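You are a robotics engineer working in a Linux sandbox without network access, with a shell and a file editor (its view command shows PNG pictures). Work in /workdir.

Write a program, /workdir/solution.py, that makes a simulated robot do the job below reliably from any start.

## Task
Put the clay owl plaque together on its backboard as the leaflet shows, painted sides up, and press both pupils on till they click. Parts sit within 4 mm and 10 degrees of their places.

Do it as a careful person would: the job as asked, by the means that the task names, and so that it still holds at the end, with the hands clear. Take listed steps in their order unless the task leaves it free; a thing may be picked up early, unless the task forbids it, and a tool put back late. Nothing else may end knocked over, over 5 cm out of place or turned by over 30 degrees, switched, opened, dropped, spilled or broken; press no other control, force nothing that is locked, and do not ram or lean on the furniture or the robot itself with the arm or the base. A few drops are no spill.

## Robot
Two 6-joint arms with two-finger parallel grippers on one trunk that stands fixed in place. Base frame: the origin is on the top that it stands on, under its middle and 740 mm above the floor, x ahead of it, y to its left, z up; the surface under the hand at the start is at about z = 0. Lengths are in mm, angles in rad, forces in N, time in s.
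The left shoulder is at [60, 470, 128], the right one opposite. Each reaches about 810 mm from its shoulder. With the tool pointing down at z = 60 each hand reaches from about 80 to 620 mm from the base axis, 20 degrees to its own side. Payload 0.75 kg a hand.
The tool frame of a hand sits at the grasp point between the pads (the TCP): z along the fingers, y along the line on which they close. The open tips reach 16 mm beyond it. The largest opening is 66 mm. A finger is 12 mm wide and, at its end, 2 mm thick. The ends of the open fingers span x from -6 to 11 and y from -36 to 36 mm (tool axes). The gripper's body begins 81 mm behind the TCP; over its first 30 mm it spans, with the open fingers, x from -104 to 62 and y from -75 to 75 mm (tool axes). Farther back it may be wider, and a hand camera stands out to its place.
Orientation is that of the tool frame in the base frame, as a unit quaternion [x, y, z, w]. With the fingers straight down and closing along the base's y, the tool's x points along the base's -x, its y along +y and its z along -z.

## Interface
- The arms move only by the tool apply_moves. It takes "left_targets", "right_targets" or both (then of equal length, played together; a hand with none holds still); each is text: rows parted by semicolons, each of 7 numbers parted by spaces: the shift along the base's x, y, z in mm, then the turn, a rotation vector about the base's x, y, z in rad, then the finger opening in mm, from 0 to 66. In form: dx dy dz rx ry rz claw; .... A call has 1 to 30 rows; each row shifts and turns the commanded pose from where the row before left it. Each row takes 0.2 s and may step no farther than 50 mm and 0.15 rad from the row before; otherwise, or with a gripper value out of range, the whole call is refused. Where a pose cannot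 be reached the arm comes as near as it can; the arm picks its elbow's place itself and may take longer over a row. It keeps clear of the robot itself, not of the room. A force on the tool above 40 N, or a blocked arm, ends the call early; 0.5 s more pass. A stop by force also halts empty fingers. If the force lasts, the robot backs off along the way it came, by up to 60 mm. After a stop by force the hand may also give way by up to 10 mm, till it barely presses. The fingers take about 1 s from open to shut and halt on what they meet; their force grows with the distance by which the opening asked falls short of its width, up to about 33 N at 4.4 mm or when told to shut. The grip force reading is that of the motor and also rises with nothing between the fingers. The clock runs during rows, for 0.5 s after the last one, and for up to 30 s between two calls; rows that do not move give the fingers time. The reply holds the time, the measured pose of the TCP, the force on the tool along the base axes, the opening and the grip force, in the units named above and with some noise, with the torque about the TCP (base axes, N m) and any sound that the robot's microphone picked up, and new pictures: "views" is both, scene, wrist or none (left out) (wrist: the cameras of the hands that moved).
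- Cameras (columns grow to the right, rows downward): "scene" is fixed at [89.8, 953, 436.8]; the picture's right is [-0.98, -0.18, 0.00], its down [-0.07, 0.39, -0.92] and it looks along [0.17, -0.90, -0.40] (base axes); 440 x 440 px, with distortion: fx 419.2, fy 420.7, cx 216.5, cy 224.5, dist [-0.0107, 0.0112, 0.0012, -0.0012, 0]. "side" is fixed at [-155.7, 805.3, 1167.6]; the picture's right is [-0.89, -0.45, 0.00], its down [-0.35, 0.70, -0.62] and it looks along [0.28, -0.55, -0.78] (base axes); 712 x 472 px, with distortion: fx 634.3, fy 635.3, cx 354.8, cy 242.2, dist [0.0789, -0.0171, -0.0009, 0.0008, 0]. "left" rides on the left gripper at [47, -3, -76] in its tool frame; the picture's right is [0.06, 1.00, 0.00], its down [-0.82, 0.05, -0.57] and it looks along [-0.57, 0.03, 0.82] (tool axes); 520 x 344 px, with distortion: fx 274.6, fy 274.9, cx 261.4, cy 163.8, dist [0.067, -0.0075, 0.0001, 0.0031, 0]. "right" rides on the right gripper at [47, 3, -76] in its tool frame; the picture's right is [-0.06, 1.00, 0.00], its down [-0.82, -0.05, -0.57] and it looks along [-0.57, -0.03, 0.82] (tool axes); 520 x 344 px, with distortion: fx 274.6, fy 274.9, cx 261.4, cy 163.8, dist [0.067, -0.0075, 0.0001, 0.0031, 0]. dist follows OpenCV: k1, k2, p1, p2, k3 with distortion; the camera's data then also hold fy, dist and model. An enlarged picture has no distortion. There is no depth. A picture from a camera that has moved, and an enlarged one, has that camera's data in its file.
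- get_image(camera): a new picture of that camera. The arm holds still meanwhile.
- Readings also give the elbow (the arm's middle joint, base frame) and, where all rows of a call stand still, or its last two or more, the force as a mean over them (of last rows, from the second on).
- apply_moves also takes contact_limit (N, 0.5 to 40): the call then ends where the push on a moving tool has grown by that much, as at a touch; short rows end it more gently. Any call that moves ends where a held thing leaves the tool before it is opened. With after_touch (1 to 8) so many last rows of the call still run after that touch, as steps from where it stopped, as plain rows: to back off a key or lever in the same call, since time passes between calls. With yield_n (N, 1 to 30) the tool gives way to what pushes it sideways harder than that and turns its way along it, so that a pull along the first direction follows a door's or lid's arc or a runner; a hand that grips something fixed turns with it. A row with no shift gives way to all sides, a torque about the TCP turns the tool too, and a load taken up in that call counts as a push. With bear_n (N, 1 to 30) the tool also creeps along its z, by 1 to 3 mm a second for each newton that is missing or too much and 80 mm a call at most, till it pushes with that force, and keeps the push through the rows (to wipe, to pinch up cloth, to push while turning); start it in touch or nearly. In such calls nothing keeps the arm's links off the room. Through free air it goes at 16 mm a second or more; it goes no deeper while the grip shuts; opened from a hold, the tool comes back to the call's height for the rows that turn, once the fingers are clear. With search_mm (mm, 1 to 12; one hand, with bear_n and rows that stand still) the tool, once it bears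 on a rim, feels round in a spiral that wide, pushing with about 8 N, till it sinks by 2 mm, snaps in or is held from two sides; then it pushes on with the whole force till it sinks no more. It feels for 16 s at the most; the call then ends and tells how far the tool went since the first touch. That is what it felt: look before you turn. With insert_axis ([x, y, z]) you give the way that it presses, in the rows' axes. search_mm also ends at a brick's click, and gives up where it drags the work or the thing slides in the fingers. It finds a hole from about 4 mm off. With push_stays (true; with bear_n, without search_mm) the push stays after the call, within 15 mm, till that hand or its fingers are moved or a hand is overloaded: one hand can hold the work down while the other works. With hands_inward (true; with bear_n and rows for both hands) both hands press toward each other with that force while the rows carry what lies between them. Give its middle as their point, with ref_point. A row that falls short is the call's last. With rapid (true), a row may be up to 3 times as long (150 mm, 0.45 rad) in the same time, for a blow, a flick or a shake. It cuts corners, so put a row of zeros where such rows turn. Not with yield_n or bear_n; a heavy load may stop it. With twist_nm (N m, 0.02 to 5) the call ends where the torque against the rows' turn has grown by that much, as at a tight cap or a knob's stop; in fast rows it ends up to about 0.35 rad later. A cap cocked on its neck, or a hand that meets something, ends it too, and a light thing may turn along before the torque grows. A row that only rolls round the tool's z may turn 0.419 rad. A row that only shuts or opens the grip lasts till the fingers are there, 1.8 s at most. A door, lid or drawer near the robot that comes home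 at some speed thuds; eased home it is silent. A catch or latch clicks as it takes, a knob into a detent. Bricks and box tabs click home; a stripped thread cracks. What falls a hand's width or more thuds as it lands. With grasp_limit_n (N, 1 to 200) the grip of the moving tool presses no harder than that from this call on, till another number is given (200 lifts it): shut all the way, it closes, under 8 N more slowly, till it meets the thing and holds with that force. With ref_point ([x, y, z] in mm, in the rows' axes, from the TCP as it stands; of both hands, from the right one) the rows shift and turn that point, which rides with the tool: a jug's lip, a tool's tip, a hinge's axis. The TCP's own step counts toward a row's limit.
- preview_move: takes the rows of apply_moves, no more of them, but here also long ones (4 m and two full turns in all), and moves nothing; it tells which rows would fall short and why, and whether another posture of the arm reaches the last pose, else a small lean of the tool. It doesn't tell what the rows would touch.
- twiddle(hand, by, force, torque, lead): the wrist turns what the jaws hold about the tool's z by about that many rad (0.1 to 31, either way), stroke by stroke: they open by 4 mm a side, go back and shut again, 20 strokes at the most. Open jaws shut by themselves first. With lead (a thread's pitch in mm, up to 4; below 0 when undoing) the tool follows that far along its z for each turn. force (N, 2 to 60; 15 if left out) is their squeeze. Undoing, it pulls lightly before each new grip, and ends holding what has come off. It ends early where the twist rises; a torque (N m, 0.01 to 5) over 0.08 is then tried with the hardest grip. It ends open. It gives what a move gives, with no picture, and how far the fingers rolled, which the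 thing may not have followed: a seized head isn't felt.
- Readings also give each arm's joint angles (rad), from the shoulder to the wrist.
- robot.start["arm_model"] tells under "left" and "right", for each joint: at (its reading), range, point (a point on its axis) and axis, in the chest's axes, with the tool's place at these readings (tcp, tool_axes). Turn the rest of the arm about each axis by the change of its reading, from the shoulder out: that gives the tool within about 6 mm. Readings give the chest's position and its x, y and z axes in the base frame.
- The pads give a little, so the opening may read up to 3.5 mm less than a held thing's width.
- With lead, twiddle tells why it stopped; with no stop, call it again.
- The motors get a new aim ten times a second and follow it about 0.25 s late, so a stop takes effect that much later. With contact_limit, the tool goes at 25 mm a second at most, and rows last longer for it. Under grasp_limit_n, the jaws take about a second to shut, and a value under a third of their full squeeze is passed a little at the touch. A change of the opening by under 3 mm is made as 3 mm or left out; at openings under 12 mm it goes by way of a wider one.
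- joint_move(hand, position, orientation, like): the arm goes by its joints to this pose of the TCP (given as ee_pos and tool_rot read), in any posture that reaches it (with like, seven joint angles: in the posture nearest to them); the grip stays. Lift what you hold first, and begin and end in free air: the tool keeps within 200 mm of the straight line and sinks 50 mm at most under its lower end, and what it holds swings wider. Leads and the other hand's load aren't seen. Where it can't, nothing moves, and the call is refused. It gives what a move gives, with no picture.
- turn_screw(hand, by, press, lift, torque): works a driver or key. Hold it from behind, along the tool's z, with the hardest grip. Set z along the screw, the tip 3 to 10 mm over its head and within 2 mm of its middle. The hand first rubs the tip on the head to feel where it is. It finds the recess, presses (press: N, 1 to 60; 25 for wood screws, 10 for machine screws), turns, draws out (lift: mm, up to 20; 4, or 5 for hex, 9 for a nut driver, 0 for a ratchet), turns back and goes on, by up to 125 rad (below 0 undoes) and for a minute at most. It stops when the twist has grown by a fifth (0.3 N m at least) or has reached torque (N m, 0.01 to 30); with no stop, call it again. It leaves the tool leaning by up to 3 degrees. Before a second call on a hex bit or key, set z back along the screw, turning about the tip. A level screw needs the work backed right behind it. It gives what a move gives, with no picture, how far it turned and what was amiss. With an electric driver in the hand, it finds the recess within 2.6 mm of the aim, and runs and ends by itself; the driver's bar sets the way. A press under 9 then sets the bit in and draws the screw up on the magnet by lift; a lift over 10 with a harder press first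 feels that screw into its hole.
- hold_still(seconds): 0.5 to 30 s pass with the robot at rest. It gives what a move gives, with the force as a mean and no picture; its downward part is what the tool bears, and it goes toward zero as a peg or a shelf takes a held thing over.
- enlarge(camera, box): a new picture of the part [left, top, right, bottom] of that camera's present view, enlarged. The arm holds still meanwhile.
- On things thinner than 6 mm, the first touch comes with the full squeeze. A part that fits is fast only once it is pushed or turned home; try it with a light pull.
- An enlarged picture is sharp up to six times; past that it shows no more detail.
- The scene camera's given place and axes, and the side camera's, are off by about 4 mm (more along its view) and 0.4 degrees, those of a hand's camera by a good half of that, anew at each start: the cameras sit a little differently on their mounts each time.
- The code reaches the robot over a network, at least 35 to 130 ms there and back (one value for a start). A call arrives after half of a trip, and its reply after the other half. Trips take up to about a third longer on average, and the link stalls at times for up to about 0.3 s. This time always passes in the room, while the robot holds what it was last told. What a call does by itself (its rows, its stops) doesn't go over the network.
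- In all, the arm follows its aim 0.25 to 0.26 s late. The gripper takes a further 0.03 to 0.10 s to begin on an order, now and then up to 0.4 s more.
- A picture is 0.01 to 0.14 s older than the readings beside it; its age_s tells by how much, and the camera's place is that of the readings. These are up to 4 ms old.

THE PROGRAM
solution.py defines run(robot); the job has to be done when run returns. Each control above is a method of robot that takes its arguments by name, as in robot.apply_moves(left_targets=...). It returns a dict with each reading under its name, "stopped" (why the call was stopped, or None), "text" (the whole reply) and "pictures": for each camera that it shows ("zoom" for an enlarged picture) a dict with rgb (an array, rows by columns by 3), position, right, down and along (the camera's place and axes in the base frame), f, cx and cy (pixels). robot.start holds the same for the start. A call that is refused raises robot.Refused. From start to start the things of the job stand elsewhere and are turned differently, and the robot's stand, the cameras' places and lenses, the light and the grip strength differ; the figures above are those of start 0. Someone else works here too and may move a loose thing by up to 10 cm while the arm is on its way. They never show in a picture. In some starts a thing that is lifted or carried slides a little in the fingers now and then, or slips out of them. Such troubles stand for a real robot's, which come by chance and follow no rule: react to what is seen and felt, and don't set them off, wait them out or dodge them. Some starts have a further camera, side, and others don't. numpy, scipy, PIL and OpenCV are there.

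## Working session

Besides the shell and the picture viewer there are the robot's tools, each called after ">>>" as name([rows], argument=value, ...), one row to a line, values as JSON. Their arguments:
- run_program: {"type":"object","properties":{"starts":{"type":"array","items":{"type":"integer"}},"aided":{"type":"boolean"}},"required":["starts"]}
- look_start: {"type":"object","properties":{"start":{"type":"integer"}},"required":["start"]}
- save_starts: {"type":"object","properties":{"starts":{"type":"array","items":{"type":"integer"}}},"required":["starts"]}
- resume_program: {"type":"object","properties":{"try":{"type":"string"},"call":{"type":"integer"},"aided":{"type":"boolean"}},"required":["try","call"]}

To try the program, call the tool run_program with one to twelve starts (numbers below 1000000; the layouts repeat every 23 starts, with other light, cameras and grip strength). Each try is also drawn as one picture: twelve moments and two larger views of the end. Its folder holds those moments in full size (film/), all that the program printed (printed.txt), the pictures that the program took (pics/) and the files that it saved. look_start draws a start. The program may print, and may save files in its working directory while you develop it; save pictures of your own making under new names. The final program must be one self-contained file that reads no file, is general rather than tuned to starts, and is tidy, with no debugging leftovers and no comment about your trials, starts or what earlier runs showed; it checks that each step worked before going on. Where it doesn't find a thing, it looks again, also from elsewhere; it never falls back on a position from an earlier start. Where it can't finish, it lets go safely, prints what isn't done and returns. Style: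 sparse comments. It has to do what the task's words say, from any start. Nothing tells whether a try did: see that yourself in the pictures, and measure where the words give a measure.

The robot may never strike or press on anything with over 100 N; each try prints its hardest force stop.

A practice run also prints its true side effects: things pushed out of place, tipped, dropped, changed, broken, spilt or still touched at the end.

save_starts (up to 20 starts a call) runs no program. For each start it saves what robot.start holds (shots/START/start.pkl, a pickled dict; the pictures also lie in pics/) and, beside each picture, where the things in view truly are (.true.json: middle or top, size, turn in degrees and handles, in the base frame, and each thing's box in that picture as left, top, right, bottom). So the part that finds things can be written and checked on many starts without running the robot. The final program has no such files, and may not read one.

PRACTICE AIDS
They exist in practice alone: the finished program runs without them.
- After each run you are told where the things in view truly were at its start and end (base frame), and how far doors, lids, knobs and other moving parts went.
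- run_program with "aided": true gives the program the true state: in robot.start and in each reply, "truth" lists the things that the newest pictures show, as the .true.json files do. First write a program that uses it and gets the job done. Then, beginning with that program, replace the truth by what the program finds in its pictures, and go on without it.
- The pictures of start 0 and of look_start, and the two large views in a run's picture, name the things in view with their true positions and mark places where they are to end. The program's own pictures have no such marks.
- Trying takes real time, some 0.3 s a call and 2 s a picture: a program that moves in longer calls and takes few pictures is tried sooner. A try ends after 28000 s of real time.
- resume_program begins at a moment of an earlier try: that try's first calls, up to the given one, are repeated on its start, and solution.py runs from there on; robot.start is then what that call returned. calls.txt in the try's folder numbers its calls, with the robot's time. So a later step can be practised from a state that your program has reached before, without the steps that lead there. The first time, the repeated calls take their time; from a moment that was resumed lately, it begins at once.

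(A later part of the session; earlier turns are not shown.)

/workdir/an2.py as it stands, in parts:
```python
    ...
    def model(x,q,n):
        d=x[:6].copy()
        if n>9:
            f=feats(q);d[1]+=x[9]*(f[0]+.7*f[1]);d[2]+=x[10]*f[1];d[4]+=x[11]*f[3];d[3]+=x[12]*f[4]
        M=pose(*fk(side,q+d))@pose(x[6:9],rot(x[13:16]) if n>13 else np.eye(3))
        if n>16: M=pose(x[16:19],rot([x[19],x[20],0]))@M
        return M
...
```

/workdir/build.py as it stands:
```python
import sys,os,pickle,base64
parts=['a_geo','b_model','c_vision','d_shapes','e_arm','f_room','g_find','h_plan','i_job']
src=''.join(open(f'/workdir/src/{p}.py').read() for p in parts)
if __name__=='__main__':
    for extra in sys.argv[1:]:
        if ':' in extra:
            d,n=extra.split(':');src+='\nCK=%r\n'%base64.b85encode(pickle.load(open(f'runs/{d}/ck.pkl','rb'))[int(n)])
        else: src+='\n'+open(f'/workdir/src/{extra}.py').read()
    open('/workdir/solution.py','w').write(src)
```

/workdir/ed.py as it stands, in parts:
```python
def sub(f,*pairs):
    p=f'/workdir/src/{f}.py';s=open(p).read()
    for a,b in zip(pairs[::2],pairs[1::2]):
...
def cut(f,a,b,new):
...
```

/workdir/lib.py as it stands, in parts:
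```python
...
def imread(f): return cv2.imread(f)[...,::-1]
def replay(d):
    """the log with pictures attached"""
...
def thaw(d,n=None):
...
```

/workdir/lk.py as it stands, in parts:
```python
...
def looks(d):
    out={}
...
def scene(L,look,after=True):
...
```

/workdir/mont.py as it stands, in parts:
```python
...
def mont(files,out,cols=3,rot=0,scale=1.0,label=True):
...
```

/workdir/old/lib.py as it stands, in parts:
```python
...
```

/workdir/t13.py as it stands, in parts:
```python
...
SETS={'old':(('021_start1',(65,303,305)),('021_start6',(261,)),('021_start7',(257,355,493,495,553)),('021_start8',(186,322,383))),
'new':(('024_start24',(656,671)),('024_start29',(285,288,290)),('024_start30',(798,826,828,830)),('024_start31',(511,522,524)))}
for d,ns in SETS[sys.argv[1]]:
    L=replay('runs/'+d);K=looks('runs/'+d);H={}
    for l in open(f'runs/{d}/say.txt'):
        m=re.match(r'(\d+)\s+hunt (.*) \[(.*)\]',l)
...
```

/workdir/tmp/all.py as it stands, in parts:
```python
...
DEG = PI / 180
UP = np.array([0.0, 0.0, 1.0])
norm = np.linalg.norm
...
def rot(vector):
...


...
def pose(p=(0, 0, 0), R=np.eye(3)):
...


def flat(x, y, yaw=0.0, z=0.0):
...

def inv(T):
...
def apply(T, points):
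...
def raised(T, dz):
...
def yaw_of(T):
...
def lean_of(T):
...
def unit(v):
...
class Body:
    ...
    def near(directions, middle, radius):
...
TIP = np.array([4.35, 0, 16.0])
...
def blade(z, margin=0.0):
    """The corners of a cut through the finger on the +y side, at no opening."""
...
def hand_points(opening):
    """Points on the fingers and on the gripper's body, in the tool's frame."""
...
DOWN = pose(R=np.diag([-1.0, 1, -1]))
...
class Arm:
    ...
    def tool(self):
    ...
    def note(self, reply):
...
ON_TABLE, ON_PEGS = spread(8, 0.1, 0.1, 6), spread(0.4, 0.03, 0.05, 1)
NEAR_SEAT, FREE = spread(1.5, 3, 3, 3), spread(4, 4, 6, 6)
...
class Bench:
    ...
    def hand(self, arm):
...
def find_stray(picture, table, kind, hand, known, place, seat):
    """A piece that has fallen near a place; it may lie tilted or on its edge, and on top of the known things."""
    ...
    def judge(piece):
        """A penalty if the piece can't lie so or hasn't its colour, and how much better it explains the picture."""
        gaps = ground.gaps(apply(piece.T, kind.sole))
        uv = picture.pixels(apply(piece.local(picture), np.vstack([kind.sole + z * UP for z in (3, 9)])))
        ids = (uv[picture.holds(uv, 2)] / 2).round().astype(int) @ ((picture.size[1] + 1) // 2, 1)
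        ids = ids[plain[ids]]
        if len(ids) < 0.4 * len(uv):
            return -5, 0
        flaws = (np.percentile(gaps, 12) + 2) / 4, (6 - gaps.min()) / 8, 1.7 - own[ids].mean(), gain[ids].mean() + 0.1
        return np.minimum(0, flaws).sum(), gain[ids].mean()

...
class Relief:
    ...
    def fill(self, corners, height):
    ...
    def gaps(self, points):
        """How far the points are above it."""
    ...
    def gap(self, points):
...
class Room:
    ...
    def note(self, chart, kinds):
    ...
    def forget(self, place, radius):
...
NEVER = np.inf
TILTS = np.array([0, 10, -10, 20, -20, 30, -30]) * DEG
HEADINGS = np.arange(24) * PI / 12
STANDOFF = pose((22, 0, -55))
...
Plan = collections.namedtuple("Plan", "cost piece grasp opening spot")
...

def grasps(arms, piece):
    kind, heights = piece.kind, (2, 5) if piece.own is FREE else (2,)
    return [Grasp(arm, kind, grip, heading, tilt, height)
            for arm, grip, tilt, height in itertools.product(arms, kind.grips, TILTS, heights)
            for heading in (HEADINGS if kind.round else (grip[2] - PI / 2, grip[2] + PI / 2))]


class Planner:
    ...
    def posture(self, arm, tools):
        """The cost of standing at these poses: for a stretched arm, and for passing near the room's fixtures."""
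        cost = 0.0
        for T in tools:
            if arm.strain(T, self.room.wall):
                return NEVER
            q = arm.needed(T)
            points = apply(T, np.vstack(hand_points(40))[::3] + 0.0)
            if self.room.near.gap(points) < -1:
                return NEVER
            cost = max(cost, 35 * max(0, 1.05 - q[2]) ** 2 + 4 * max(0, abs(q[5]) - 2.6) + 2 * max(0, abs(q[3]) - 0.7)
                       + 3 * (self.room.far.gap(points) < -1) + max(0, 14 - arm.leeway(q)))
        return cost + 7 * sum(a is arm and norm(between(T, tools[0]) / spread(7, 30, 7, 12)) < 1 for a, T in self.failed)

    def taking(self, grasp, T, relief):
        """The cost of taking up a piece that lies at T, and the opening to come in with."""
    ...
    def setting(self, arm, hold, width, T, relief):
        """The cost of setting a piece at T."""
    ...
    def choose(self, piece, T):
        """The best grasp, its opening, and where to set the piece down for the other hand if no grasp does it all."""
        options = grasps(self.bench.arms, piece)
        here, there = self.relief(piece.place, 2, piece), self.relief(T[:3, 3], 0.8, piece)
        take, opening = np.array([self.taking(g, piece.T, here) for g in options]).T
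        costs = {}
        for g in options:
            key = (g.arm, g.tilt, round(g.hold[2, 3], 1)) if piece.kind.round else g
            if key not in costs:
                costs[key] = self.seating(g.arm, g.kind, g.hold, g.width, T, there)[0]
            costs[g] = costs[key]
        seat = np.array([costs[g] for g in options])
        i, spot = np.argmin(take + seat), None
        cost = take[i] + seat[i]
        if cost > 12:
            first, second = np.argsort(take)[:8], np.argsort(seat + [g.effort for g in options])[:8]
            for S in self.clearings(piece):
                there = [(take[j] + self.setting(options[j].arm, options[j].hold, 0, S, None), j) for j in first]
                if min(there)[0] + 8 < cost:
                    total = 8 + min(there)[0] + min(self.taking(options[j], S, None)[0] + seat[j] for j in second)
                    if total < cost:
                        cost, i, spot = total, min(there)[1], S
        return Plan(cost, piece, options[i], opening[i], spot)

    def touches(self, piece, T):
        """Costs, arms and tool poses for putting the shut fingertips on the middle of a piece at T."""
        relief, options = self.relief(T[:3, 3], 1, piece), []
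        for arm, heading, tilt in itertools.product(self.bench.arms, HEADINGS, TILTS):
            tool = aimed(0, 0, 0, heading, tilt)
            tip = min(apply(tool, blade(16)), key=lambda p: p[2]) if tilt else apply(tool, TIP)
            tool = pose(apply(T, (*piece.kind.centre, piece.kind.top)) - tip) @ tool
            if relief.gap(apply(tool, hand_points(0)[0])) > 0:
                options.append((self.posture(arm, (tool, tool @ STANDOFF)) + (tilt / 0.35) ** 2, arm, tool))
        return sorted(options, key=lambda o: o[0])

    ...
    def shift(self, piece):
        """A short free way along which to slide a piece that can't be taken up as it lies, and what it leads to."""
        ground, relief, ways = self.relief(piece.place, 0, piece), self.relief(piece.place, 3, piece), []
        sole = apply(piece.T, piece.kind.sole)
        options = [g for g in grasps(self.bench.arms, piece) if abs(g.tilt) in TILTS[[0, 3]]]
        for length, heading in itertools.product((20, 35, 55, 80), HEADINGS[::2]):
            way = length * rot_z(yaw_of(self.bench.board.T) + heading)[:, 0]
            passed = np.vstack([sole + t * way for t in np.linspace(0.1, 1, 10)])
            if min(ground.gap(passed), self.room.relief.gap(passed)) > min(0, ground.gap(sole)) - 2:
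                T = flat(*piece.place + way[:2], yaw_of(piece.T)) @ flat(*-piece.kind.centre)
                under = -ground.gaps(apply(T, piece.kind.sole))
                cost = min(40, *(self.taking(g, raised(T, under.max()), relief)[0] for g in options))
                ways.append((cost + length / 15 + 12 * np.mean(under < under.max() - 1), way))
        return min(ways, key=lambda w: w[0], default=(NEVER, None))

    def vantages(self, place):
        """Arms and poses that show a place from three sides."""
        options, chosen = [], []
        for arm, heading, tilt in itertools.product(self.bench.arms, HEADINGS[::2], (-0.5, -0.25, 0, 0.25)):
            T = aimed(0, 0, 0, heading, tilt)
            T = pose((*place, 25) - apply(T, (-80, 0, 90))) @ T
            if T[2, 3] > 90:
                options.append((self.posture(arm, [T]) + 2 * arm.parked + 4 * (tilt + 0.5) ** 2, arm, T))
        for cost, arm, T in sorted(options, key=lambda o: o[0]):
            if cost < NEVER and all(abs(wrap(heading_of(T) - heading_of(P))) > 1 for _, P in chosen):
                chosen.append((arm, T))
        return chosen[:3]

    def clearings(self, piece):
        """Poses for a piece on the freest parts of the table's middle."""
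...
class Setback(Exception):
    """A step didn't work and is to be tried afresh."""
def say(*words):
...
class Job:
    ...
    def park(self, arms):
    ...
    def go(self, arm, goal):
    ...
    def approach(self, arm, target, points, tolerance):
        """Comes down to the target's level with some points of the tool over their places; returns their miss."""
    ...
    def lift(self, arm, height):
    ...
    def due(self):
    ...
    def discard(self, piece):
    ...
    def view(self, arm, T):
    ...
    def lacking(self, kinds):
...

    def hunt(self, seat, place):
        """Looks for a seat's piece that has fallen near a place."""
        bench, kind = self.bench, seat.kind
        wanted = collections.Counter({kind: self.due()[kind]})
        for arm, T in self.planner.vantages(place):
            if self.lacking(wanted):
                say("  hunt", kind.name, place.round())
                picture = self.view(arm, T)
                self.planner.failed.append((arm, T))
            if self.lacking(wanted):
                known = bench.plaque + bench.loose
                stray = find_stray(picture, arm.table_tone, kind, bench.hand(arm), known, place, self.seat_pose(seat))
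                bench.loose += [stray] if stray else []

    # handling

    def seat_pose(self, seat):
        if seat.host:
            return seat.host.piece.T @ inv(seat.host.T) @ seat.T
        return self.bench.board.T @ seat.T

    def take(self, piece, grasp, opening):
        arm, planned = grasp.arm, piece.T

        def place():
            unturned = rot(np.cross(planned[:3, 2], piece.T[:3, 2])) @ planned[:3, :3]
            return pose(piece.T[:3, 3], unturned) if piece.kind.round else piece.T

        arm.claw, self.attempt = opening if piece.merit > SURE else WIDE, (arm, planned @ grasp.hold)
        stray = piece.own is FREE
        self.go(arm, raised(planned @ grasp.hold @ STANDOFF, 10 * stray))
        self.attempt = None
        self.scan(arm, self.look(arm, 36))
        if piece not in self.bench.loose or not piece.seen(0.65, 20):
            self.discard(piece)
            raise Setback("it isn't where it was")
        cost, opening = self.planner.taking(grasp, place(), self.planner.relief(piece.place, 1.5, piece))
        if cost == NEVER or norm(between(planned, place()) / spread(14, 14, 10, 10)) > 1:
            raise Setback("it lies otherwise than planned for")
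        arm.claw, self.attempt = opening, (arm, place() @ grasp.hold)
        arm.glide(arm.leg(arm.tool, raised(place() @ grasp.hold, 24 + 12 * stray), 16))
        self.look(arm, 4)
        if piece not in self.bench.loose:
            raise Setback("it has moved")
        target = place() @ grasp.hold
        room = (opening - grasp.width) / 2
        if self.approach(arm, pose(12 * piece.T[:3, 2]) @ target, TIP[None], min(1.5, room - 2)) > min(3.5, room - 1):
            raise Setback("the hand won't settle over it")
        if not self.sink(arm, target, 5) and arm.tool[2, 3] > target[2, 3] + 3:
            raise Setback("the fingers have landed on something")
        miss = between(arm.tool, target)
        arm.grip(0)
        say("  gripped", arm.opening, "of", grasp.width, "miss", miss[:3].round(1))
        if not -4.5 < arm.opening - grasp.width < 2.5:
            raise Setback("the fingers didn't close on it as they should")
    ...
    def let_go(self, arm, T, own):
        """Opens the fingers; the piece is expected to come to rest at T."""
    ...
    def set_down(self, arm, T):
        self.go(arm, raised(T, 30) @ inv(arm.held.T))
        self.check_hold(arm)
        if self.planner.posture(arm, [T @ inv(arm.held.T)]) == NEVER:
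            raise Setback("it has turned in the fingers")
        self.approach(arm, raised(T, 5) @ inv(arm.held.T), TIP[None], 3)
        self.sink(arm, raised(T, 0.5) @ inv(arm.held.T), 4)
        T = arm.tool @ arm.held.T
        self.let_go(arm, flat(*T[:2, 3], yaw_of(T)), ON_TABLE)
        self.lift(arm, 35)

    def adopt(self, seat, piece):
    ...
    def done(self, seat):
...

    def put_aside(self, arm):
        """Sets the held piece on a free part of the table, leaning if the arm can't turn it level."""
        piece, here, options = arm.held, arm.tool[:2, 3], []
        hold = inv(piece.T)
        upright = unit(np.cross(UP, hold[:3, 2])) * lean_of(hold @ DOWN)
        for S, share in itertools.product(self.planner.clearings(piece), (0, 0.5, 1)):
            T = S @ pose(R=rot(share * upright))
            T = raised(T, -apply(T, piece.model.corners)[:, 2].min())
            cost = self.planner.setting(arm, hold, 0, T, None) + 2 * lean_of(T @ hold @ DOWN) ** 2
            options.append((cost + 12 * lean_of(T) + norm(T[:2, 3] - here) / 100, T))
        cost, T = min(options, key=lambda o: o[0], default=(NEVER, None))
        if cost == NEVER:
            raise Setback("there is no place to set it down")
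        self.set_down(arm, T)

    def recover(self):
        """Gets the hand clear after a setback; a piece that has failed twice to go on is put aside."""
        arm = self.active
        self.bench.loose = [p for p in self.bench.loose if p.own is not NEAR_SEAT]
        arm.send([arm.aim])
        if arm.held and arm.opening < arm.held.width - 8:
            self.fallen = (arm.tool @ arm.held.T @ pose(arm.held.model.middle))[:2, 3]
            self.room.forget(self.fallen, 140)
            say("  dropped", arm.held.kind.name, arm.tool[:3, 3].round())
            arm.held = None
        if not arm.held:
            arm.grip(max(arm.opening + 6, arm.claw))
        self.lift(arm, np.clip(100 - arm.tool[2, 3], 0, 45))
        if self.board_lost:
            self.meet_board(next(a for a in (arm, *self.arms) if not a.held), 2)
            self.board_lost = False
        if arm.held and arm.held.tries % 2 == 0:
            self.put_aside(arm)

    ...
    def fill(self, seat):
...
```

```bash
cd /workdir && awk '$1>=612' runs/025_start28/say.txt | cut -c1-150; awk '$1>=505 && $1<=535' runs/025_start28/say.txt | cut -c1-170
```

```text
613   sunk False drop 0.0 [ 0.3  0.1  1.   0.2 -0.3  0. ] 12.99
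614   look r [('long righ', 17, 0.65), ('long brea', 21, 0.14), ('beak', 91, 0.69), ('eye ring', 70, 0.69)]
614   hold [ 0.2  0.  -0.5  0.6  0.7 -0. ] 33 0.94
618   look r [('long righ', 88, 0.7), ('long brea', 22, 0.32), ('medium ri', 60, 0.78), ('medium br', 48, 0.79), ('beak', 40, 0.68)]
618   seated [-0.2 -0.6  1.6 -0.1 -0.3 -0. ] 52 0.85
620   look r []
623   look r [('face', 159, 0.75), ('eye ring', 83, 0.75)]
625   approach 2 0.4 0.4
629   dome [ 0.9  0.3 -1.4] [11.13, 13.93, 11.93] 6.4
630   dome [ 0.7  0.1 -1.5] [3.24, 3.96, 10.96] 6.4
631   dome [ 0.5 -0.  -1.6] [4.1, 5.26, 14.68] 6.4
632   dome [ 0.  -0.4 -2.3] [9.99, 12.66, 20.97] 6.4
633   dome [-0.2 -0.4 -2.5] [3.57, 4.61, 20.45] 6.4
634   dome [-0.1 -0.5 -3.1] [12.17, 14.86, 30.06] 6.8
635 == seat 18 pupil t 1043.6
635 pupil 3.4 right tilt -30 open 37.0 
637   look r []
639   look r []
642   approach 3 0.1 0.4
646   gripped 16.0 of 17 miss [1.  0.2 0.8]
648   look r []
648   hold [ 0.4  0.5 -0.5  0.1  0.2 -0.1] 42 1.0
650   look r [('long left', 50, 0.66), ('beak', 0, 0.39)]
650   hold [-0.1 -0.   0.1  0.2  0.   0.1] 36 1.0
652   look r [('long left', 51, 0.76), ('beak', 22, 0.5), ('pupil', 41, 0.78)]
652   hold [ 0.  -0.   0.   0.1  0.1  0. ] 41 0.9
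656   approach 4 1.1 -2.5
665   sunk False drop 0.0 [-0.   0.8  1.3  0.6  0.2  0.2] 15.85
666   look r [('long left', 55, 0.71), ('beak', 16, 0.25), ('pupil', 41, 0.78)]
666   hold [ 0.1 -0.  -0.1 -0.   0.2  0. ] 40 0.95
670   look r [('long left', 71, 0.76), ('long righ', 24, 0.25), ('long brea', 4, 0.37), ('medium br', 98, 0.33), ('beak', 65, 0.65), ('pupil', 53, 0.7
670   seated [ 0.3 -0.1  1.8  0.1  0.3 -0. ] 52 1.0
672   look r []
675   look r []
678   approach 3 0.3 -0.1
684   dome [ 0.2  0.3 -1.1] [11.7, 17.06, 3.87] 6.8
685   dome [ 0.5  0.1 -1.3] [11.46, 16.84, 8.1] 6.8
686   dome [-0.1 -0.4 -1.8] [6.28, 9.42, 7.7] 6.8
687   dome [-0.6 -0.6 -2.3] [10.73, 16.37, 13.78] 6.8
688   dome [-0.6 -0.7 -2.3] [10.11, 15.09, 17.01] 6.8
689   dome [-0.7 -0.9 -2.3] [11.25, 16.03, 20.4] 6.8
690   dome [-0.7 -0.9 -2.4] [10.23, 14.99, 24.69] 6.8
691   SETBACK stopped in row 3 (right hand): the force on the tool passed its limit at 40 N (the readings are from after the stop); the commanded pose
697   look r []
700   look r []
704   approach 4 0.8 1.4
707   dome [ 0.1 -0.1 -1.7] [-0.74, -1.35, 5.03] 8.0
708   dome [ 0.7  0.2 -2.3] [8.69, 12.17, 15.04] 8.0
709   SETBACK stopped in row 4 (right hand): the force on the tool passed its limit at 48 N (the readings are from after the stop); the commanded pose
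508   approach 5 1.0 -1.7
511   sunk True drop 0.0 [ 0.1  0.4  0.6 -0.  -0.3 -0. ] 6.29
512   look r [('backboard', 74, 0.72), ('beak', 75, 0.79)]
512   hold [-0.7 -0.   0.6  0.1 -1.7 -0.1] 51 1.0
516   look r [('medium le', 82, 0.71), ('short lef', 91, 0.79)]
516   seated [-0.2  0.1 -0.  -0.  -0.  -0. ] 88 0.47
516   lost sight of beak 88
518   look r [('long left', 48, 0.79), ('long brea', 34, 0.56), ('medium le', 49, 0.61), ('medium ri', 57, 0.7)]
519   look r [('long righ', 54, 0.76), ('long brea', 30, 0.63), ('medium le', 47, 0.66), ('medium ri', 59, 0.71)]
519   seated [ 0.   0.3  0.3 -0.4  0.2  0.3] 29 1.0
519 == seat 15 eye ring t 870.6
519 eye ring 0.0 right tilt 0 open 50.0 
521   look r []
523   look r []
527   approach 4 0.9 0.8
531   gripped 28.8 of 29.8 miss [ 0.4 -0.2 -0.2]
533   look r []
533   hold [-0.3  0.6 -0.1 -0.7  2.8 -0.2] 104 0.98
535   look r [('long brea', 0, 0.13)]
535   hold [-0.4 -0.   0.5  0.4 -3.7  0.4] 104 0.98
```

```bash
cd /workdir && for p in 24:651 29:279 30:793 31:506; do s=${p%:*}; n=${p#*:}; echo "## $s"; awk -v n=$n '$1>=n-24 && $1<=n+6' runs/024_start$s/say.txt | cut -c1-130 | grep -v -e look -e hold -e approach; done; cat ed.py lib.py t15.py; cat src/x2.py
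```

```text
## 24
630   seated [-0.8 -0.4  0.3 -0.  -0.2 -0. ] 64 1.0
630 == seat 16 eye ring t 1129.3
630 eye ring 1.5 right tilt 20 open 50.0 
643   gripped 28.3 of 29.8 miss [-0.4 -0.3  0.2]
651   SETBACK forced drop
652   dropped eye ring [482.  -6.  98.]
654   hunt eye ring [482.  -7.]
656   stray? (array([480., -10.]), 10, 48, 28, 1.0, 0.0)
656   seated [ 55.7 -23.5 -23.6   0.5  47.4  -0. ] 28 1.0
656 drag eye ring 4.412228556315561 [ 17.54307693 -30.28597781   0.        ] 1.9292292446017014 0.3490658503988658
## 29
258   seated [ 0.   0.9 -0.5  0.4  0.1  0.1] 168 0.99
258 == seat 5 medium left wing t 477.5
258 medium left wing 0.2 left tilt 0 open 60.0 
270   gripped 38.8 of 40 miss [-0.6  0.7 -0.6]
279   SETBACK forced drop
280   dropped medium left wing [350.  27. 101.]
282   hunt medium left wing [348.  27.]
285   stray? (array([353.,  -7.]), 31, 29, 132, 0.6, 0.0)
285   hunt medium left wing [348.  27.]
## 30
772   seated [ 0.3  0.   0.5  0.   0.3 -0.4] 152 0.77
772 == seat 14 beak t 1387.7
772 beak 9.3 right tilt -30 open 36.0 
784   gripped 15.0 of 16 miss [ 0.  -0.3 -0.3]
793   SETBACK forced drop
794   dropped beak [ 336. -116.  106.]
796   hunt beak [ 343. -116.]
798   stray? (array([ 377., -137.]), 19, 6, 33, 0.48, 0.0)
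798   hunt beak [ 343. -116.]
## 31
484   seated [-0.2 -0.4  0.4  0.1 -0.2 -0.1] 103 0.53
484   lost sight of foot 103
487   seated [-0.3 -0.6  0.4  0.2 -0.3  0.2] 43 0.6
487 == seat 9 foot t 860.8
487 foot 0.1 right tilt 0 open 45.0 
489   found foot [ 145. -314.] 0.84 1.23
498   gripped 23.3 of 25.2 miss [-0.8 -0.6 -0.6]
506   SETBACK forced drop
507   dropped foot [ 192. -126.   96.]
509   hunt foot [ 186. -126.]
511   stray? (array([136., -94.]), 0, 5, 39, 0.49, -0.42)
511   hunt foot [ 186. -126.]
def sub(f,*pairs):
    p=f'/workdir/src/{f}.py';s=open(p).read()
    for a,b in zip(pairs[::2],pairs[1::2]):
        assert s.count(a)==1,(f,s.count(a),a)
        s=s.replace(a,b)
    open(p,'w').write(s)
def cut(f,a,b,new):
    p=f'/workdir/src/{f}.py';s=open(p).read();assert s.count(a)==1,(f,s.count(a),a);i=s.index(a);j=s.index(b,i+1) if b else len(s)
    open(p,'w').write(s[:i]+new+s[j:])
import sys,json,pickle,time,glob
sys.path.insert(0,'/workdir');sys.path.insert(0,'/workdir/src')
import build
exec(compile(build.src,'/workdir/tmp/all.py','exec'));open('/workdir/tmp/all.py','w').write(build.src)
from kin import loadlog
from mont import mont
np.set_printoptions(suppress=True,linewidth=200,precision=1)
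def imread(f): return cv2.imread(f)[...,::-1]
def replay(d):
    """the log with pictures attached"""
    L=loadlog(d);groups={}
    for f in glob.glob(d+'/pics/*.png'):
        n,c=f.split('/')[-1][:-4].split('_',1);groups.setdefault(int(n),{})[c]=f
    gs=[groups[k] for k in sorted(groups)];i=0
    for n,name,kw,r,t in L:
        if r['pictures']:
            if i>=len(gs): r['pictures']={};continue
            for c,p in r['pictures'].items(): p['file']=gs[i][c]
            i+=1
    for p in L[0][3]['pictures'].values(): p['rgb']=imread(p['file'])
    return L
class Fake:
    class Refused(Exception): pass
    def __init__(s,start): s.start=start
def shot(arm,r):
    arm.note(r);d=dict(r['pictures'][arm.side]);d['rgb']=imread(d['file']);p=Picture(d);p.lens,p.T=arm.lens,arm.tool@arm.lens;return p
def draw(picture,bodies,sc=1.5,gam=.7):
    im=cv2.resize((255*(picture.rgb/255)**gam).astype('u1'),None,fx=sc,fy=sc,interpolation=cv2.INTER_CUBIC)
    e=Edges(picture,bodies);e.search(2.5,0*e.uv)
    if len(e.uv):
        r,_,X=e.misfit();uv=picture.pixels(X)
        for p,f,x in zip(uv,e.found,r):
            cv2.circle(im,tuple((((p+.5)*sc-.5)*16).astype(int)),12,(0,255,0) if f and abs(x)<1 else (255,0,0),-1,cv2.LINE_AA,4)
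    return im
def thaw(d,n=None):
    s=open('/workdir/src/dev.py').read();exec(s[:s.index('np.set')]+s[s.index('def _thaw'):s.index('_fill=')],globals())
    ck=pickle.load(open(d+'/ck.pkl','rb'));return _thaw(ck[n if n is not None else max(ck)],None)
def roommap(J):
    r=J.room;im=np.zeros(r.bare.shape+(3,),'u1');im[r.bare]=(0,90,0);im[r.taken&~r.bare]=(200,200,200);im[...,0]=np.maximum(im[...,0],(r.relief.heights>0)*120)
    im=cv2.resize(im,None,fx=3,fy=3,interpolation=cv2.INTER_NEAREST)
    for b in J.bench.plaque+J.bench.loose:
        for c in b.model.convex: cv2.polylines(im,[cv2.convexHull(((apply(b.T,c)[:,1::-1]-r.SPOTS[0,0,::-1])/2+1).astype(np.int32))],True,(255,255,0))
    return im[::-1,::-1].copy()
from lk import *
S=pickle.load(open('tmp/strays.pkl','rb'))
for (d,n),(name,T,known) in S.items():
    if n in (67,305,307,264,358,495,555,325,387): continue
    ck=pickle.load(open(f'runs/{d}/ck.pkl','rb'));J=thaw('runs/'+d,max(k for k in ck if k<=n))
    kinds={s.kind.name:s.kind for s in J.seats};seat=next(s for s in J.seats if s.kind.name==name and not s.piece)
    J.bench.loose=[Piece(kinds[a],P) for a,P,w in known if w=='loose'];p=Piece(kinds[name],T,FREE if T[2,3]>3 else ON_TABLE);J.bench.loose.append(p)
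    t=time.time();plan=J.planner.choose(p,J.seat_pose(seat));print(d,n,name,round(plan.cost,1),plan.grasp.arm.side,round(plan.grasp.tilt/DEG),plan.opening,'low',apply(plan.grasp.hold,blade(16))[:,2].min().round(),plan.spot is not None,round(time.time()-t,1),end=' ')
    t=time.time();c,w=J.planner.shift(p);print('| shift',round(c,1),w,[round(o[0],1) for o in J.planner.touches(p,p.T)[:1]],round(time.time()-t,1))
import re
def odd(arm):
    t=[l for l in arm.heard.splitlines() if not re.match(r'(time|left_|right_|chest|(left|right) joints allow|stops so)',l)];arm.heard=''
    return t
def resumed(J):
    for seat in J.seats[17:]:
        J.fill(seat);arm=J.active;p=seat.piece
        tool=aimed(*p.T[:2,3],0,heading_of(arm.tool));tool=pose(apply(p.T,(0,0,12.1))-apply(tool,TIP))@tool
        arm.grip(7);arm.grip(7);J.approach(arm,raised(tool,3),TIP[None],1);J.look(arm);odd(arm)
        try:
            J.sink(arm,raised(tool,-3),4)
            for i in range(22):
                miss=between(arm.tool,tool)[:2]
                arm.nudge(np.r_[0.5*miss,-3,0,0,0]);say('  dome',between(tool,arm.tool)[:3].round(1),arm.reply['right_mean force'],arm.opening,odd(arm))
                if arm.push>35: break
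            arm.send([arm.aim]*10,bear_n=30);say('  bear',between(tool,arm.tool)[:3].round(1),arm.reply['right_mean force'],arm.opening,odd(arm))
        except Halted as e: say(e,odd(arm))
        arm.aim,arm.synced=arm.reading,False
        J.lift(arm,25);J.lift(arm,10);arm.grip(WIDE);p.own=spread(1,3,1,1);J.look(arm,4);say('now',between(J.seat_pose(seat),p.T)[:3].round(1),between(J.seats[J.seats.index(seat)-2].piece.T,p.T)[:3].round(1));p.own=ON_PEGS
    J.park(J.active)
```

```bash
cd /workdir && cp -r src old/src_025 && cat > tmp/e1.py <<'EOF'
from ed import *
sub('g_find',
'''        gaps = ground.gaps(apply(piece.T, kind.sole))
        uv = picture''','''        gaps = np.minimum(*(ground.gaps(apply(piece.T, kind.sole + z * UP)) for z in (0, kind.top)))
        uv = picture''')
sub('h_plan',
'''HEADINGS = np.arange''','''STEEP = np.outer(np.arange(40, 151, 10), (1, -1)).ravel() * DEG
HEADINGS = np.arange''',
'''def grasps(arms, piece):
    kind, heights''','''def grasps(arms, piece, tilts=TILTS):
    kind, heights''',
'itertools.product(arms, kind.grips, TILTS, heights)','itertools.product(arms, kind.grips, tilts, heights)',
'''            points = apply(T, np.vstack(hand_points(40))[::3] + 0.0)
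            if self.room.near.gap(points) < -1:
''','''            points = apply(T, np.vstack(hand_points(40))[::3])
            if self.room.near.gap(points) < -1 or apply(T, hand_points(40)[1])[:, 2].min() < 7:
''',
'''        return Plan(cost, piece, options[i], opening[i], spot)
''','''        if cost > 24 and lean_of(piece.T) > 0.55:
            return self.righting(piece, here)
        return Plan(cost, piece, options[i], opening[i], spot)

    def righting(self, piece, relief):
        """The plan for a toppled piece: to take it from above and set it down as level as the wrist allows."""
        options = grasps(self.bench.arms, piece, STEEP)
        take, opening = np.array([self.taking(g, piece.T, relief) for g in options]).T
        i = np.argmin(take)
        spot = self.resting(options[i].arm, piece, options[i].hold, piece.place) if take[i] < NEVER else None
        say("  righting", take[i], spot is not None and lean_of(spot) / DEG, lean_of(piece.T @ options[i].hold @ DOWN) / DEG)
        return Plan(NEVER if spot is None else 0, piece, options[i], opening[i], spot)

    def resting(self, arm, piece, hold, near):
        """A pose for a held piece on a free part of the table, leaning if the arm can't turn it level."""
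        tilt, options = lean_of(hold @ DOWN), [(NEVER, None)]
        for S, lean in itertools.product(self.clearings(piece), np.arange(max(0, tilt - 1), tilt + 0.1, 0.15)):
            T = S @ pose(R=rot(lean * unit(np.cross(UP, hold[:3, 2]))))
            T = raised(T, -apply(T, piece.model.corners)[:, 2].min())
            cost = self.setting(arm, hold, 0, T, None) + 2 * (tilt - lean) ** 2 + 12 * lean
            options.append((cost + norm(T[:2, 3] - near) / 100, T))
        return min(options, key=lambda o: o[0])[1]
''',
'''apply(T, (*piece.kind.centre, piece.kind.top)) - tip''','''apply(T, (*piece.kind.centre, piece.kind.top * (T[2, 2] > 0))) - tip''',
'''[g for g in grasps(self.bench.arms, piece) if abs(g.tilt) in TILTS[[0, 3]]]''','''grasps(self.bench.arms, piece, TILTS[[0, 3, 4]])''',
'''    def vantages(self, place):
        """Arms and poses that show a place from three sides."""''','''    def vantages(self, place, normal=UP):
        """Arms and poses that show a place from three sides, best along a normal."""''',
'''                options.append((self.posture(arm, [T]) + 2 * arm.parked + 4 * (tilt + 0.5) ** 2, arm, T))''',
'''                slant = 1 - abs((T @ arm.lens)[:3, 2] @ normal)
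                options.append((self.posture(arm, [T]) + 2 * arm.parked + 8 * slant, arm, T))''')
cut('i_job','    def hunt(','    # handling','''    def hunt(self, seat, place):
        """Looks for a seat's piece that has fallen near a place; if it stands on edge, also at one of its faces."""
        bench, kind = self.bench, seat.kind
        wanted = collections.Counter({kind: self.due()[kind]})

        def spy(arm, T):
            say("  hunt", kind.name, place.round())
            picture, known = self.view(arm, T), bench.plaque + bench.loose
            self.planner.failed.append((arm, T))
            if self.lacking(wanted):
                return find_stray(picture, arm.table_tone, kind, bench.hand(arm), known, place, self.seat_pose(seat))

        for vantage in self.planner.vantages(place):
            stray = self.lacking(wanted) and spy(*vantage)
            if stray and abs(stray.T[2, 2]) < 0.5:
                stray = spy(*self.planner.vantages(stray.place, stray.T[:3, 2])[0]) or stray
            if stray and self.lacking(wanted):
                bench.loose.append(stray)

''')
cut('i_job','    def put_aside(','    def recover','''    def put_aside(self, arm):
        spot = self.planner.resting(arm, arm.held, inv(arm.held.T), arm.tool[:2, 3])
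        if spot is None:
            raise Setback("there is no place to set it down")
        self.set_down(arm, spot)

''')
sub('i_job',
'''        stray = piece.own is FREE
        self.go(arm, raised(planned @ grasp.hold @ STANDOFF, 10 * stray))''',
'''        caution = 10 * (piece.own is FREE) + 15 * (grasp.tilt in STEEP)
        self.go(arm, raised(planned @ grasp.hold @ STANDOFF, caution))''',
'24 + 12 * stray','24 + caution',
'''        if self.approach(arm, pose(12 * piece.T[:3, 2]) @ target, TIP[None], min(1.5, room - 2)) > min(3.5, room - 1):''',
'''        above = pose(12 * unit(UP - target[2, 1] * target[:3, 1])) @ target
        if self.approach(arm, above, TIP[None], min(1.5, room - 2)) > min(3.5, room - 1):''',
'''        T = arm.tool @ arm.held.T
        self.let_go(arm, flat(*T[:2, 3], yaw_of(T)), ON_TABLE)
        self.lift(arm, 35)
''','''        piece, T = arm.held, arm.tool @ arm.held.T
        self.let_go(arm, flat(*T[:2, 3], yaw_of(T)), ON_TABLE)
        if lean_of(T) > 0.5:
            self.fallen = piece.place
            self.discard(piece)
        self.lift(arm, 35)
''')
EOF
PYTHONPATH=. python3 tmp/e1.py && cat > src/x4.py <<'EOF'
# resume just after a forced drop
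def resumed(job):
    seat=next(s for s in job.seats if not job.done(s))
    for a in job.arms:
        a.note(a.robot.start);a.aim,a.synced,a.held=a.reading,False,None
        a.parked=norm(a.reading[:2,3]-(290,430*a.sign))<40
    job.active=next(a for a in job.arms if not a.parked)
    for p in job.bench.loose[:]:
        if p.kind is seat.kind and (GONE is None or norm(p.place-GONE)<30): job.bench.loose.remove(p);job.room.forget(p.place,40)
    for p in job.bench.loose: p.own=ON_TABLE
    job.fallen=job.active.reading[:2,3]
    job.fill(seat)
    job.park(job.arms)
GONE=None
EOF
cat > t16.py <<'EOF'
from lk import *
import re,lib
lib.say=lambda *a:print(*a,end=' ')
for d,n,c in (('024_start24',656,630),('024_start29',285,258),('024_start30',798,772),('024_start31',511,487)):
    L=replay('runs/'+d);K=looks('runs/'+d);J=thaw('runs/'+d,c);seat=next(s for s in J.seats if not J.done(s))
    place=[np.array(m[1].split(),float) for l in open(f'runs/{d}/say.txt') if (m:=re.match(r'%d\s+hunt .* \[(.*)\]'%n,l))] or [np.array([482,-7])]
    print(d,[(p.kind.name,p.place.round()) for p in J.bench.loose if p.kind is seat.kind])
    p,bs,f=scene(L,K[n]);bs=[b for b in bs if not(b.own is not None and np.allclose(b.own,FREE))]
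    s=find_stray(p,K[n][7],seat.kind,f,bs,place[0],J.seat_pose(seat));print()
    J.bench.loose=[q for q in J.bench.loose if q.kind is not seat.kind]+[s]
    t=time.time();plan=J.planner.choose(s,J.seat_pose(seat));print(round(plan.cost,1),plan.grasp.arm.side,round(plan.grasp.tilt/DEG),plan.grasp.width,plan.opening,'low',apply(plan.grasp.hold,blade(16))[:,2].min().round(),plan.spot is not None and plan.spot[:3,3],round(time.time()-t,1))
EOF
python3 t16.py
```

```text
024_start24 [('eye ring', array([ 343., -376.]))]
  stray? [484.  -8.] 7 47 [ 0.7 -0.   0.7] 26 1.0 [0. 2.] [(np.float64(4.5), 0.65), (np.float64(3.8), 0.67)] 
  righting 13.932614332364432 2.704220486917718 28.677065343532213 0 right 60 29.8 44.0 low 2.0 [180.  -46.    0.7] 1.9
024_start29 [('medium left wing', array([354., 353.]))]
  stray? [347.  -7.] 43 147 [-0.  -0.5 -0.8] 132 0.98 [0.  1.4] [(np.float64(6.7), 0.85), (np.float64(5.2), 0.78)] 
  righting inf False 129.7170201800072 inf left 40 40 66.0 low 2.0 False 0.8
024_start30 [('beak', array([101., -22.]))]
  stray? [ 378. -135.] 23 89 [-0.3 -0.9  0. ] 47 1.0 [0. 2.] [(np.float64(5.3), 0.01), (np.float64(5.2), 0.01)] 
  righting 33.515392801525415 19.892954340842373 31.58227925673494 0 right -60 30.5 36.0 low 2.0 [463.  -46.5   2.7] 1.5
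024_start31 [('foot', array([ 146., -316.]))]
  stray? [140. -91.] 10 91 [ 0.6  0.8 -0. ] 23 1.0 [0. 2.] [(np.float64(4.1), 0.37), (np.float64(4.0), 0.36)] 
  righting 9.848532673722346 17.188733853924703 41.36631191668926 0 left -50 25.2 45.0 low 2.0 [112.1 -85.6   4.8] 1.6
```

```bash
cd /workdir && python3 build.py dev x4 024_start31:487 && sed -n '505,510p' runs/024_start31/calls.txt | cut -c1-150
```

```text
505 889.7 s apply_moves
506 890.7 s apply_moves
507 891.5 s apply_moves
508 892.7 s apply_moves
509 894.2 s apply_moves
510 896.4 s apply_moves
```

>>> resume_program(try="024_start31", call=507)

```text
start 31: the program ran to its end; ended at 1067 s after 79 calls; force stops 0; side effects: none; picture: runs/026_start31/film.png
truly, at the start (base frame, mm): plaque backboard middle [335.0, -60.0, 26.0], turned -90.0 degrees; long breast piece middle [255.0, 104.0, 5.0], turned -87.0 degrees; medium breast piece middle [393.0, 125.0, 5.0], turned -104.0 degrees; short breast piece middle [392.0, -236.0, 5.0], turned -88.0 degrees; long left wing middle [185.0, 325.0, 5.0], turned -3.0 degrees; medium left wing middle [71.0, 173.0, 5.0], turned 170.0 degrees; short left wing middle [264.0, 173.0, 5.0], turned -84.0 degrees; long right wing middle [512.0, -475.0, 5.0], turned 32.0 degrees; medium right wing middle [134.0, -118.0, 5.0], turned -112.0 degrees; short right wing middle [401.0, -380.0, 5.0], turned 118.0 degrees; owl head middle [573.0, 225.0, 5.0], turned 10.0 degrees; owl face middle [539.0, -345.0, 10.0], turned 117.0 degrees; owl beak middle [347.0, -301.0, 7.0], turned -88.0 degrees; eye ring middle [385.0, -513.0, 5.0], turned -177.0 degrees; eye ring middle [68.0, -183.0, 5.0], turned 88.0 degrees; clay branch middle [382.0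, 293.0, 10.0], turned 21.0 degrees
truly, at the end (base frame, mm): plaque backboard middle [336.0, -60.0, 26.0], turned -90.0 degrees; long breast piece middle [316.0, -62.0, 19.0], turned -89.0 degrees; medium breast piece middle [335.0, -60.0, 29.0], turned -90.0 degrees; short breast piece middle [392.0, -236.0, 5.0], turned -88.0 degrees; long left wing middle [326.0, -6.0, 19.0], turned -93.0 degrees; medium left wing middle [341.0, -7.0, 29.0], turned -93.0 degrees; short left wing middle [264.0, 173.0, 5.0], turned -84.0 degrees; long right wing middle [326.0, -115.0, 19.0], turned -86.0 degrees; medium right wing middle [342.0, -113.0, 29.0], turned -88.0 degrees; short right wing middle [401.0, -380.0, 5.0], turned 118.0 degrees; owl head middle [421.0, -60.0, 19.0], turned -90.0 degrees; owl face middle [539.0, -345.0, 10.0], turned 117.0 degrees; owl beak middle [347.0, -301.0, 7.0], turned -88.0 degrees; eye ring middle [385.0, -513.0, 5.0], turned -177.0 degrees; eye ring middle [68.0, -183.0, 5.0], turned 88.0 degrees; clay branch middle [242.0, -61.0, 24.0], turned -90.0 degrees
```

```bash
cd /workdir && cut -c1-170 runs/026_start31/say.txt; cat pc.py lk.py
```

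```text
0 == seat 9 foot t 891.5
0   hunt foot [ 199. -124.]
3   look r [('branch', 154, 0.8), ('medium br', 79, 0.58)]
3   stray? [141. -92.] 22 94 [-0.6 -0.8 -0.1] 34 0.91 [-0.12  1.97] [(np.float64(3.9), 0.4), (np.float64(3.8), 0.39)]
3   hunt foot [ 199. -124.]
6   look r [('long brea', 66, 0.7), ('foot', 132, 0.73)]
6   stray? [138. -92.] 10 25 [ 0.3 -0.3  0.9] 42 0.93 [0. 2.] [(np.float64(5.0), 0.16), (np.float64(4.3), 0.19)]
6   seated [-93.7 -11.7 -13.7  29.4  -3.7 111.4] 42 0.93
6 foot 0.1 right tilt 0 open 45.0 
9   lost sight of foot 42
9   look r [('branch', 97, 0.77), ('foot', 144, 0.75)]
9   SETBACK it isn't where it was
12   hunt foot [ 199. -124.]
14   look r [('medium br', 81, 0.7)]
14   stray? [137. -89.] 15 89 [-0.6 -0.8  0. ] 7 1.0 [0. 2.] [(np.float64(2.9), 0.83), (np.float64(2.7), 0.83)]
14   hunt foot [ 199. -124.]
16   look r [('medium br', 74, 0.68)]
16   stray? [140. -91.] 14 89 [-0.6 -0.8  0. ] 29 0.97 [0.   1.99] [(np.float64(4.2), 0.34), (np.float64(4.0), 0.33)]
16   hunt foot [ 199. -124.]
18   look r [('foot', 30, 0.7)]
18   stray? [141. -89.] 10 90 [-0.6 -0.8 -0. ] 53 0.89 [0. 2.] [(np.float64(4.7), 0.75), (np.float64(4.6), 0.76)]
18   seated [-82.2 -13.3 -13.2  86.9 -27.3 -29.1] 53 0.89
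18   righting 14.737087269763363 0.0 50.216170216027145
18 foot 0 right tilt -40 open 43.0 relay
20   look r [('foot', 21, 0.43)]
22   look r [('long righ', 53, 0.75), ('medium ri', 83, 0.76), ('foot', 19, 0.32)]
28   approach 6 0.6 0.4
33   gripped 21.0 of 22.6 miss [0.2 0.2 0.7]
35   look r [('foot', 79, 0.44)]
35   hold [0. 0. 0. 0. 0. 0.] 79 0.44
37   look r [('foot', 79, 0.34)]
37   hold [0. 0. 0. 0. 0. 0.] 79 0.34
41   approach 4 0.6 0.0
44 foot 0.1 right tilt 0 open 45.0 
46   look r []
46   found foot [107. -86.] 0.84 1.22
46   SETBACK it lies otherwise than planned for
49 foot 0.1 right tilt 0 open 45.0 
51   look r []
53   look r []
56   approach 3 0.4 0.1
60   gripped 23.3 of 25.2 miss [-0.3  0.7  0.1]
62   look r []
62   hold [-0.6 -0.1 -0.1  0.3  0.2  0.2] 99 0.83
65   look r [('long brea', 70, 0.53), ('branch', 281, 0.75), ('foot', 140, 0.7)]
65   hold [ 0.2 -0.  -0.2  0.2  0.6 -0.1] 122 0.86
68   look r [('long brea', 84, 0.55), ('branch', 270, 0.69), ('foot', 93, 0.63)]
68   hold [ 0.1  0.  -0.1 -0.2  0.1 -0.1] 115 0.84
70   approach 2 0.5 0.9
73   sunk True drop 0.0 [-0.   0.2  0.6  0.3 -0.1  0.1] 8.47
74   look r [('long brea', 88, 0.65), ('branch', 209, 0.56), ('foot', 84, 0.48)]
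74   hold [ 0.   0.  -0.   0.   0.2  0.1] 112 0.84
78   look r [('long brea', 65, 0.48), ('branch', 280, 0.72), ('foot', 128, 0.68)]
78   seated [-0.   0.2  0.4 -0.1 -0.4  0.5] 120 0.65
# pc.py cols scale RUN:call... : plain pictures at or after these calls
from lib import *
ims=[];C={}
for a in sys.argv[3:]:
    d,n=a.split(':');L=C.setdefault(d,None) or replay('runs/'+d);C[d]=L
    e=next(e for e in L[int(n):] if e[3]['pictures']);im=imread(list(e[3]['pictures'].values())[0]['file']);s=float(sys.argv[2])
    im=cv2.resize((255*(im/255)**.75).astype('u1'),None,fx=s,fy=s,interpolation=cv2.INTER_AREA if s<1 else cv2.INTER_CUBIC);cv2.putText(im,f'{d} {e[0]}',(4,14),0,.45,(255,255,0));ims.append(im)
mont(ims,'tmp/a.png',int(sys.argv[1]))
# lk.py RUN name scale calls... : crops round a piece in logged looks, current models
from lib import *
def looks(d):
    out={}
    with open(d+'/looks.pkl','rb') as f:
        while True:
            try: x=pickle.load(f);out[x[0]]=x
            except Exception: break
    return out
KINDS={s.kind.name:s.kind for st in leaflet_steps() for s in st};KINDS['backboard']=backboard()
def scene(L,look,after=True):
    n,side,lens,T,before,state,a,tt=look[:8]
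    r=L[n][3];d=dict(r['pictures'][side]);d['rgb']=imread(d['file']);p=Picture(d);p.lens,p.T=lens,T
    bodies=[];held=False
    for name,P,own,w,e,s in (state if after else before[0]):
        b=Piece(KINDS[name],P,own);b.carried=w=='held';b.where=w;b.edges,b.support=e,s;held|=b.carried;bodies.append(b)
    half=(r[side+'_grip_width']+1.5*held)/2
    return p,bodies,[Body(m,pose((0,s*half,0)),carried=True,measured=False) for m,s in zip(FINGERS,(1,-1))]
def crop(p,bodies,b,sc,W=420,H=330,plain=False):
    uv=p.pixels(apply(b.local(p),b.model.middle))
    im=draw(p,[] if plain else bodies,sc);im=np.pad(im,((H,H),(W,W),(0,0)));x,y=(np.clip(uv,0,p.size)*sc).astype(int)+(W//2,H//2)
    return im[y:y+H,x:x+W].copy()
if __name__=='__main__':
    d=sys.argv[1];L=replay(d);K=looks(d);ims=[];sc=float(sys.argv[3])
    for n in sys.argv[4:]:
        p,bs,f=scene(L,K[int(n)]);c=[b for b in bs if b.kind.name.startswith(sys.argv[2])]
        b=min(c,key=lambda b:norm(b.local(p)[:3,3]))
        ims+=[crop(p,bs+f,b,sc,plain=True),crop(p,bs+f,b,sc)]
    mont(ims,'tmp/a.png',4)
```

```bash
cd /workdir && python3 pc.py 4 0.8 026_start31:3 026_start31:6 026_start31:9 026_start31:18 026_start31:20 026_start31:22 026_start31:35 026_start31:37 026_start31:46 026_start31:53 026_start31:62 026_start31:78
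```

```text
(no output)
```

View /workdir/tmp/a.png

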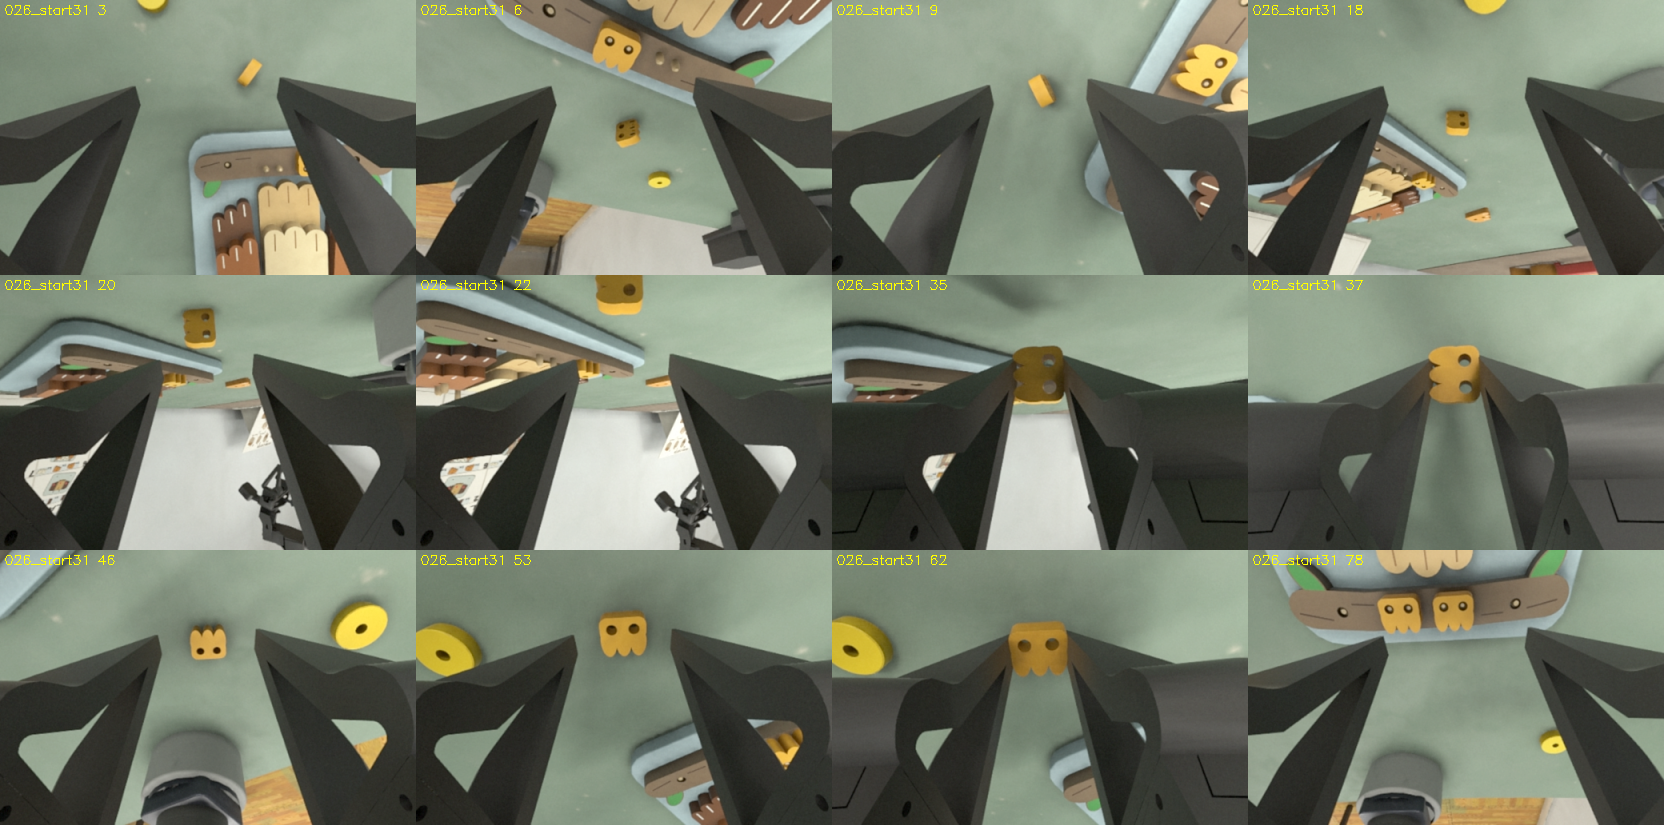

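```bash
cd /workdir && cat > t14.py <<'EOF'
from lib import *
L=replay('runs/026_start31');ims=[]
for n,x,y,r in ((6,212,133,22),(18,210,122,22),(20,200,53,28),(37,338,100,40),(53,208,85,35),(78,180,62,55)):
    im=imread(L[n][3]['pictures']['right']['file']);x,y,r=int(x/.8),int(y/.8),int(r/.8)
    ims.append(cv2.resize(im[y-r:y+r,x-r:x+r],(400,400),interpolation=cv2.INTER_CUBIC))
mont(ims,'tmp/a.png',3)
EOF
python3 t14.py
```

```text
(no output)
```

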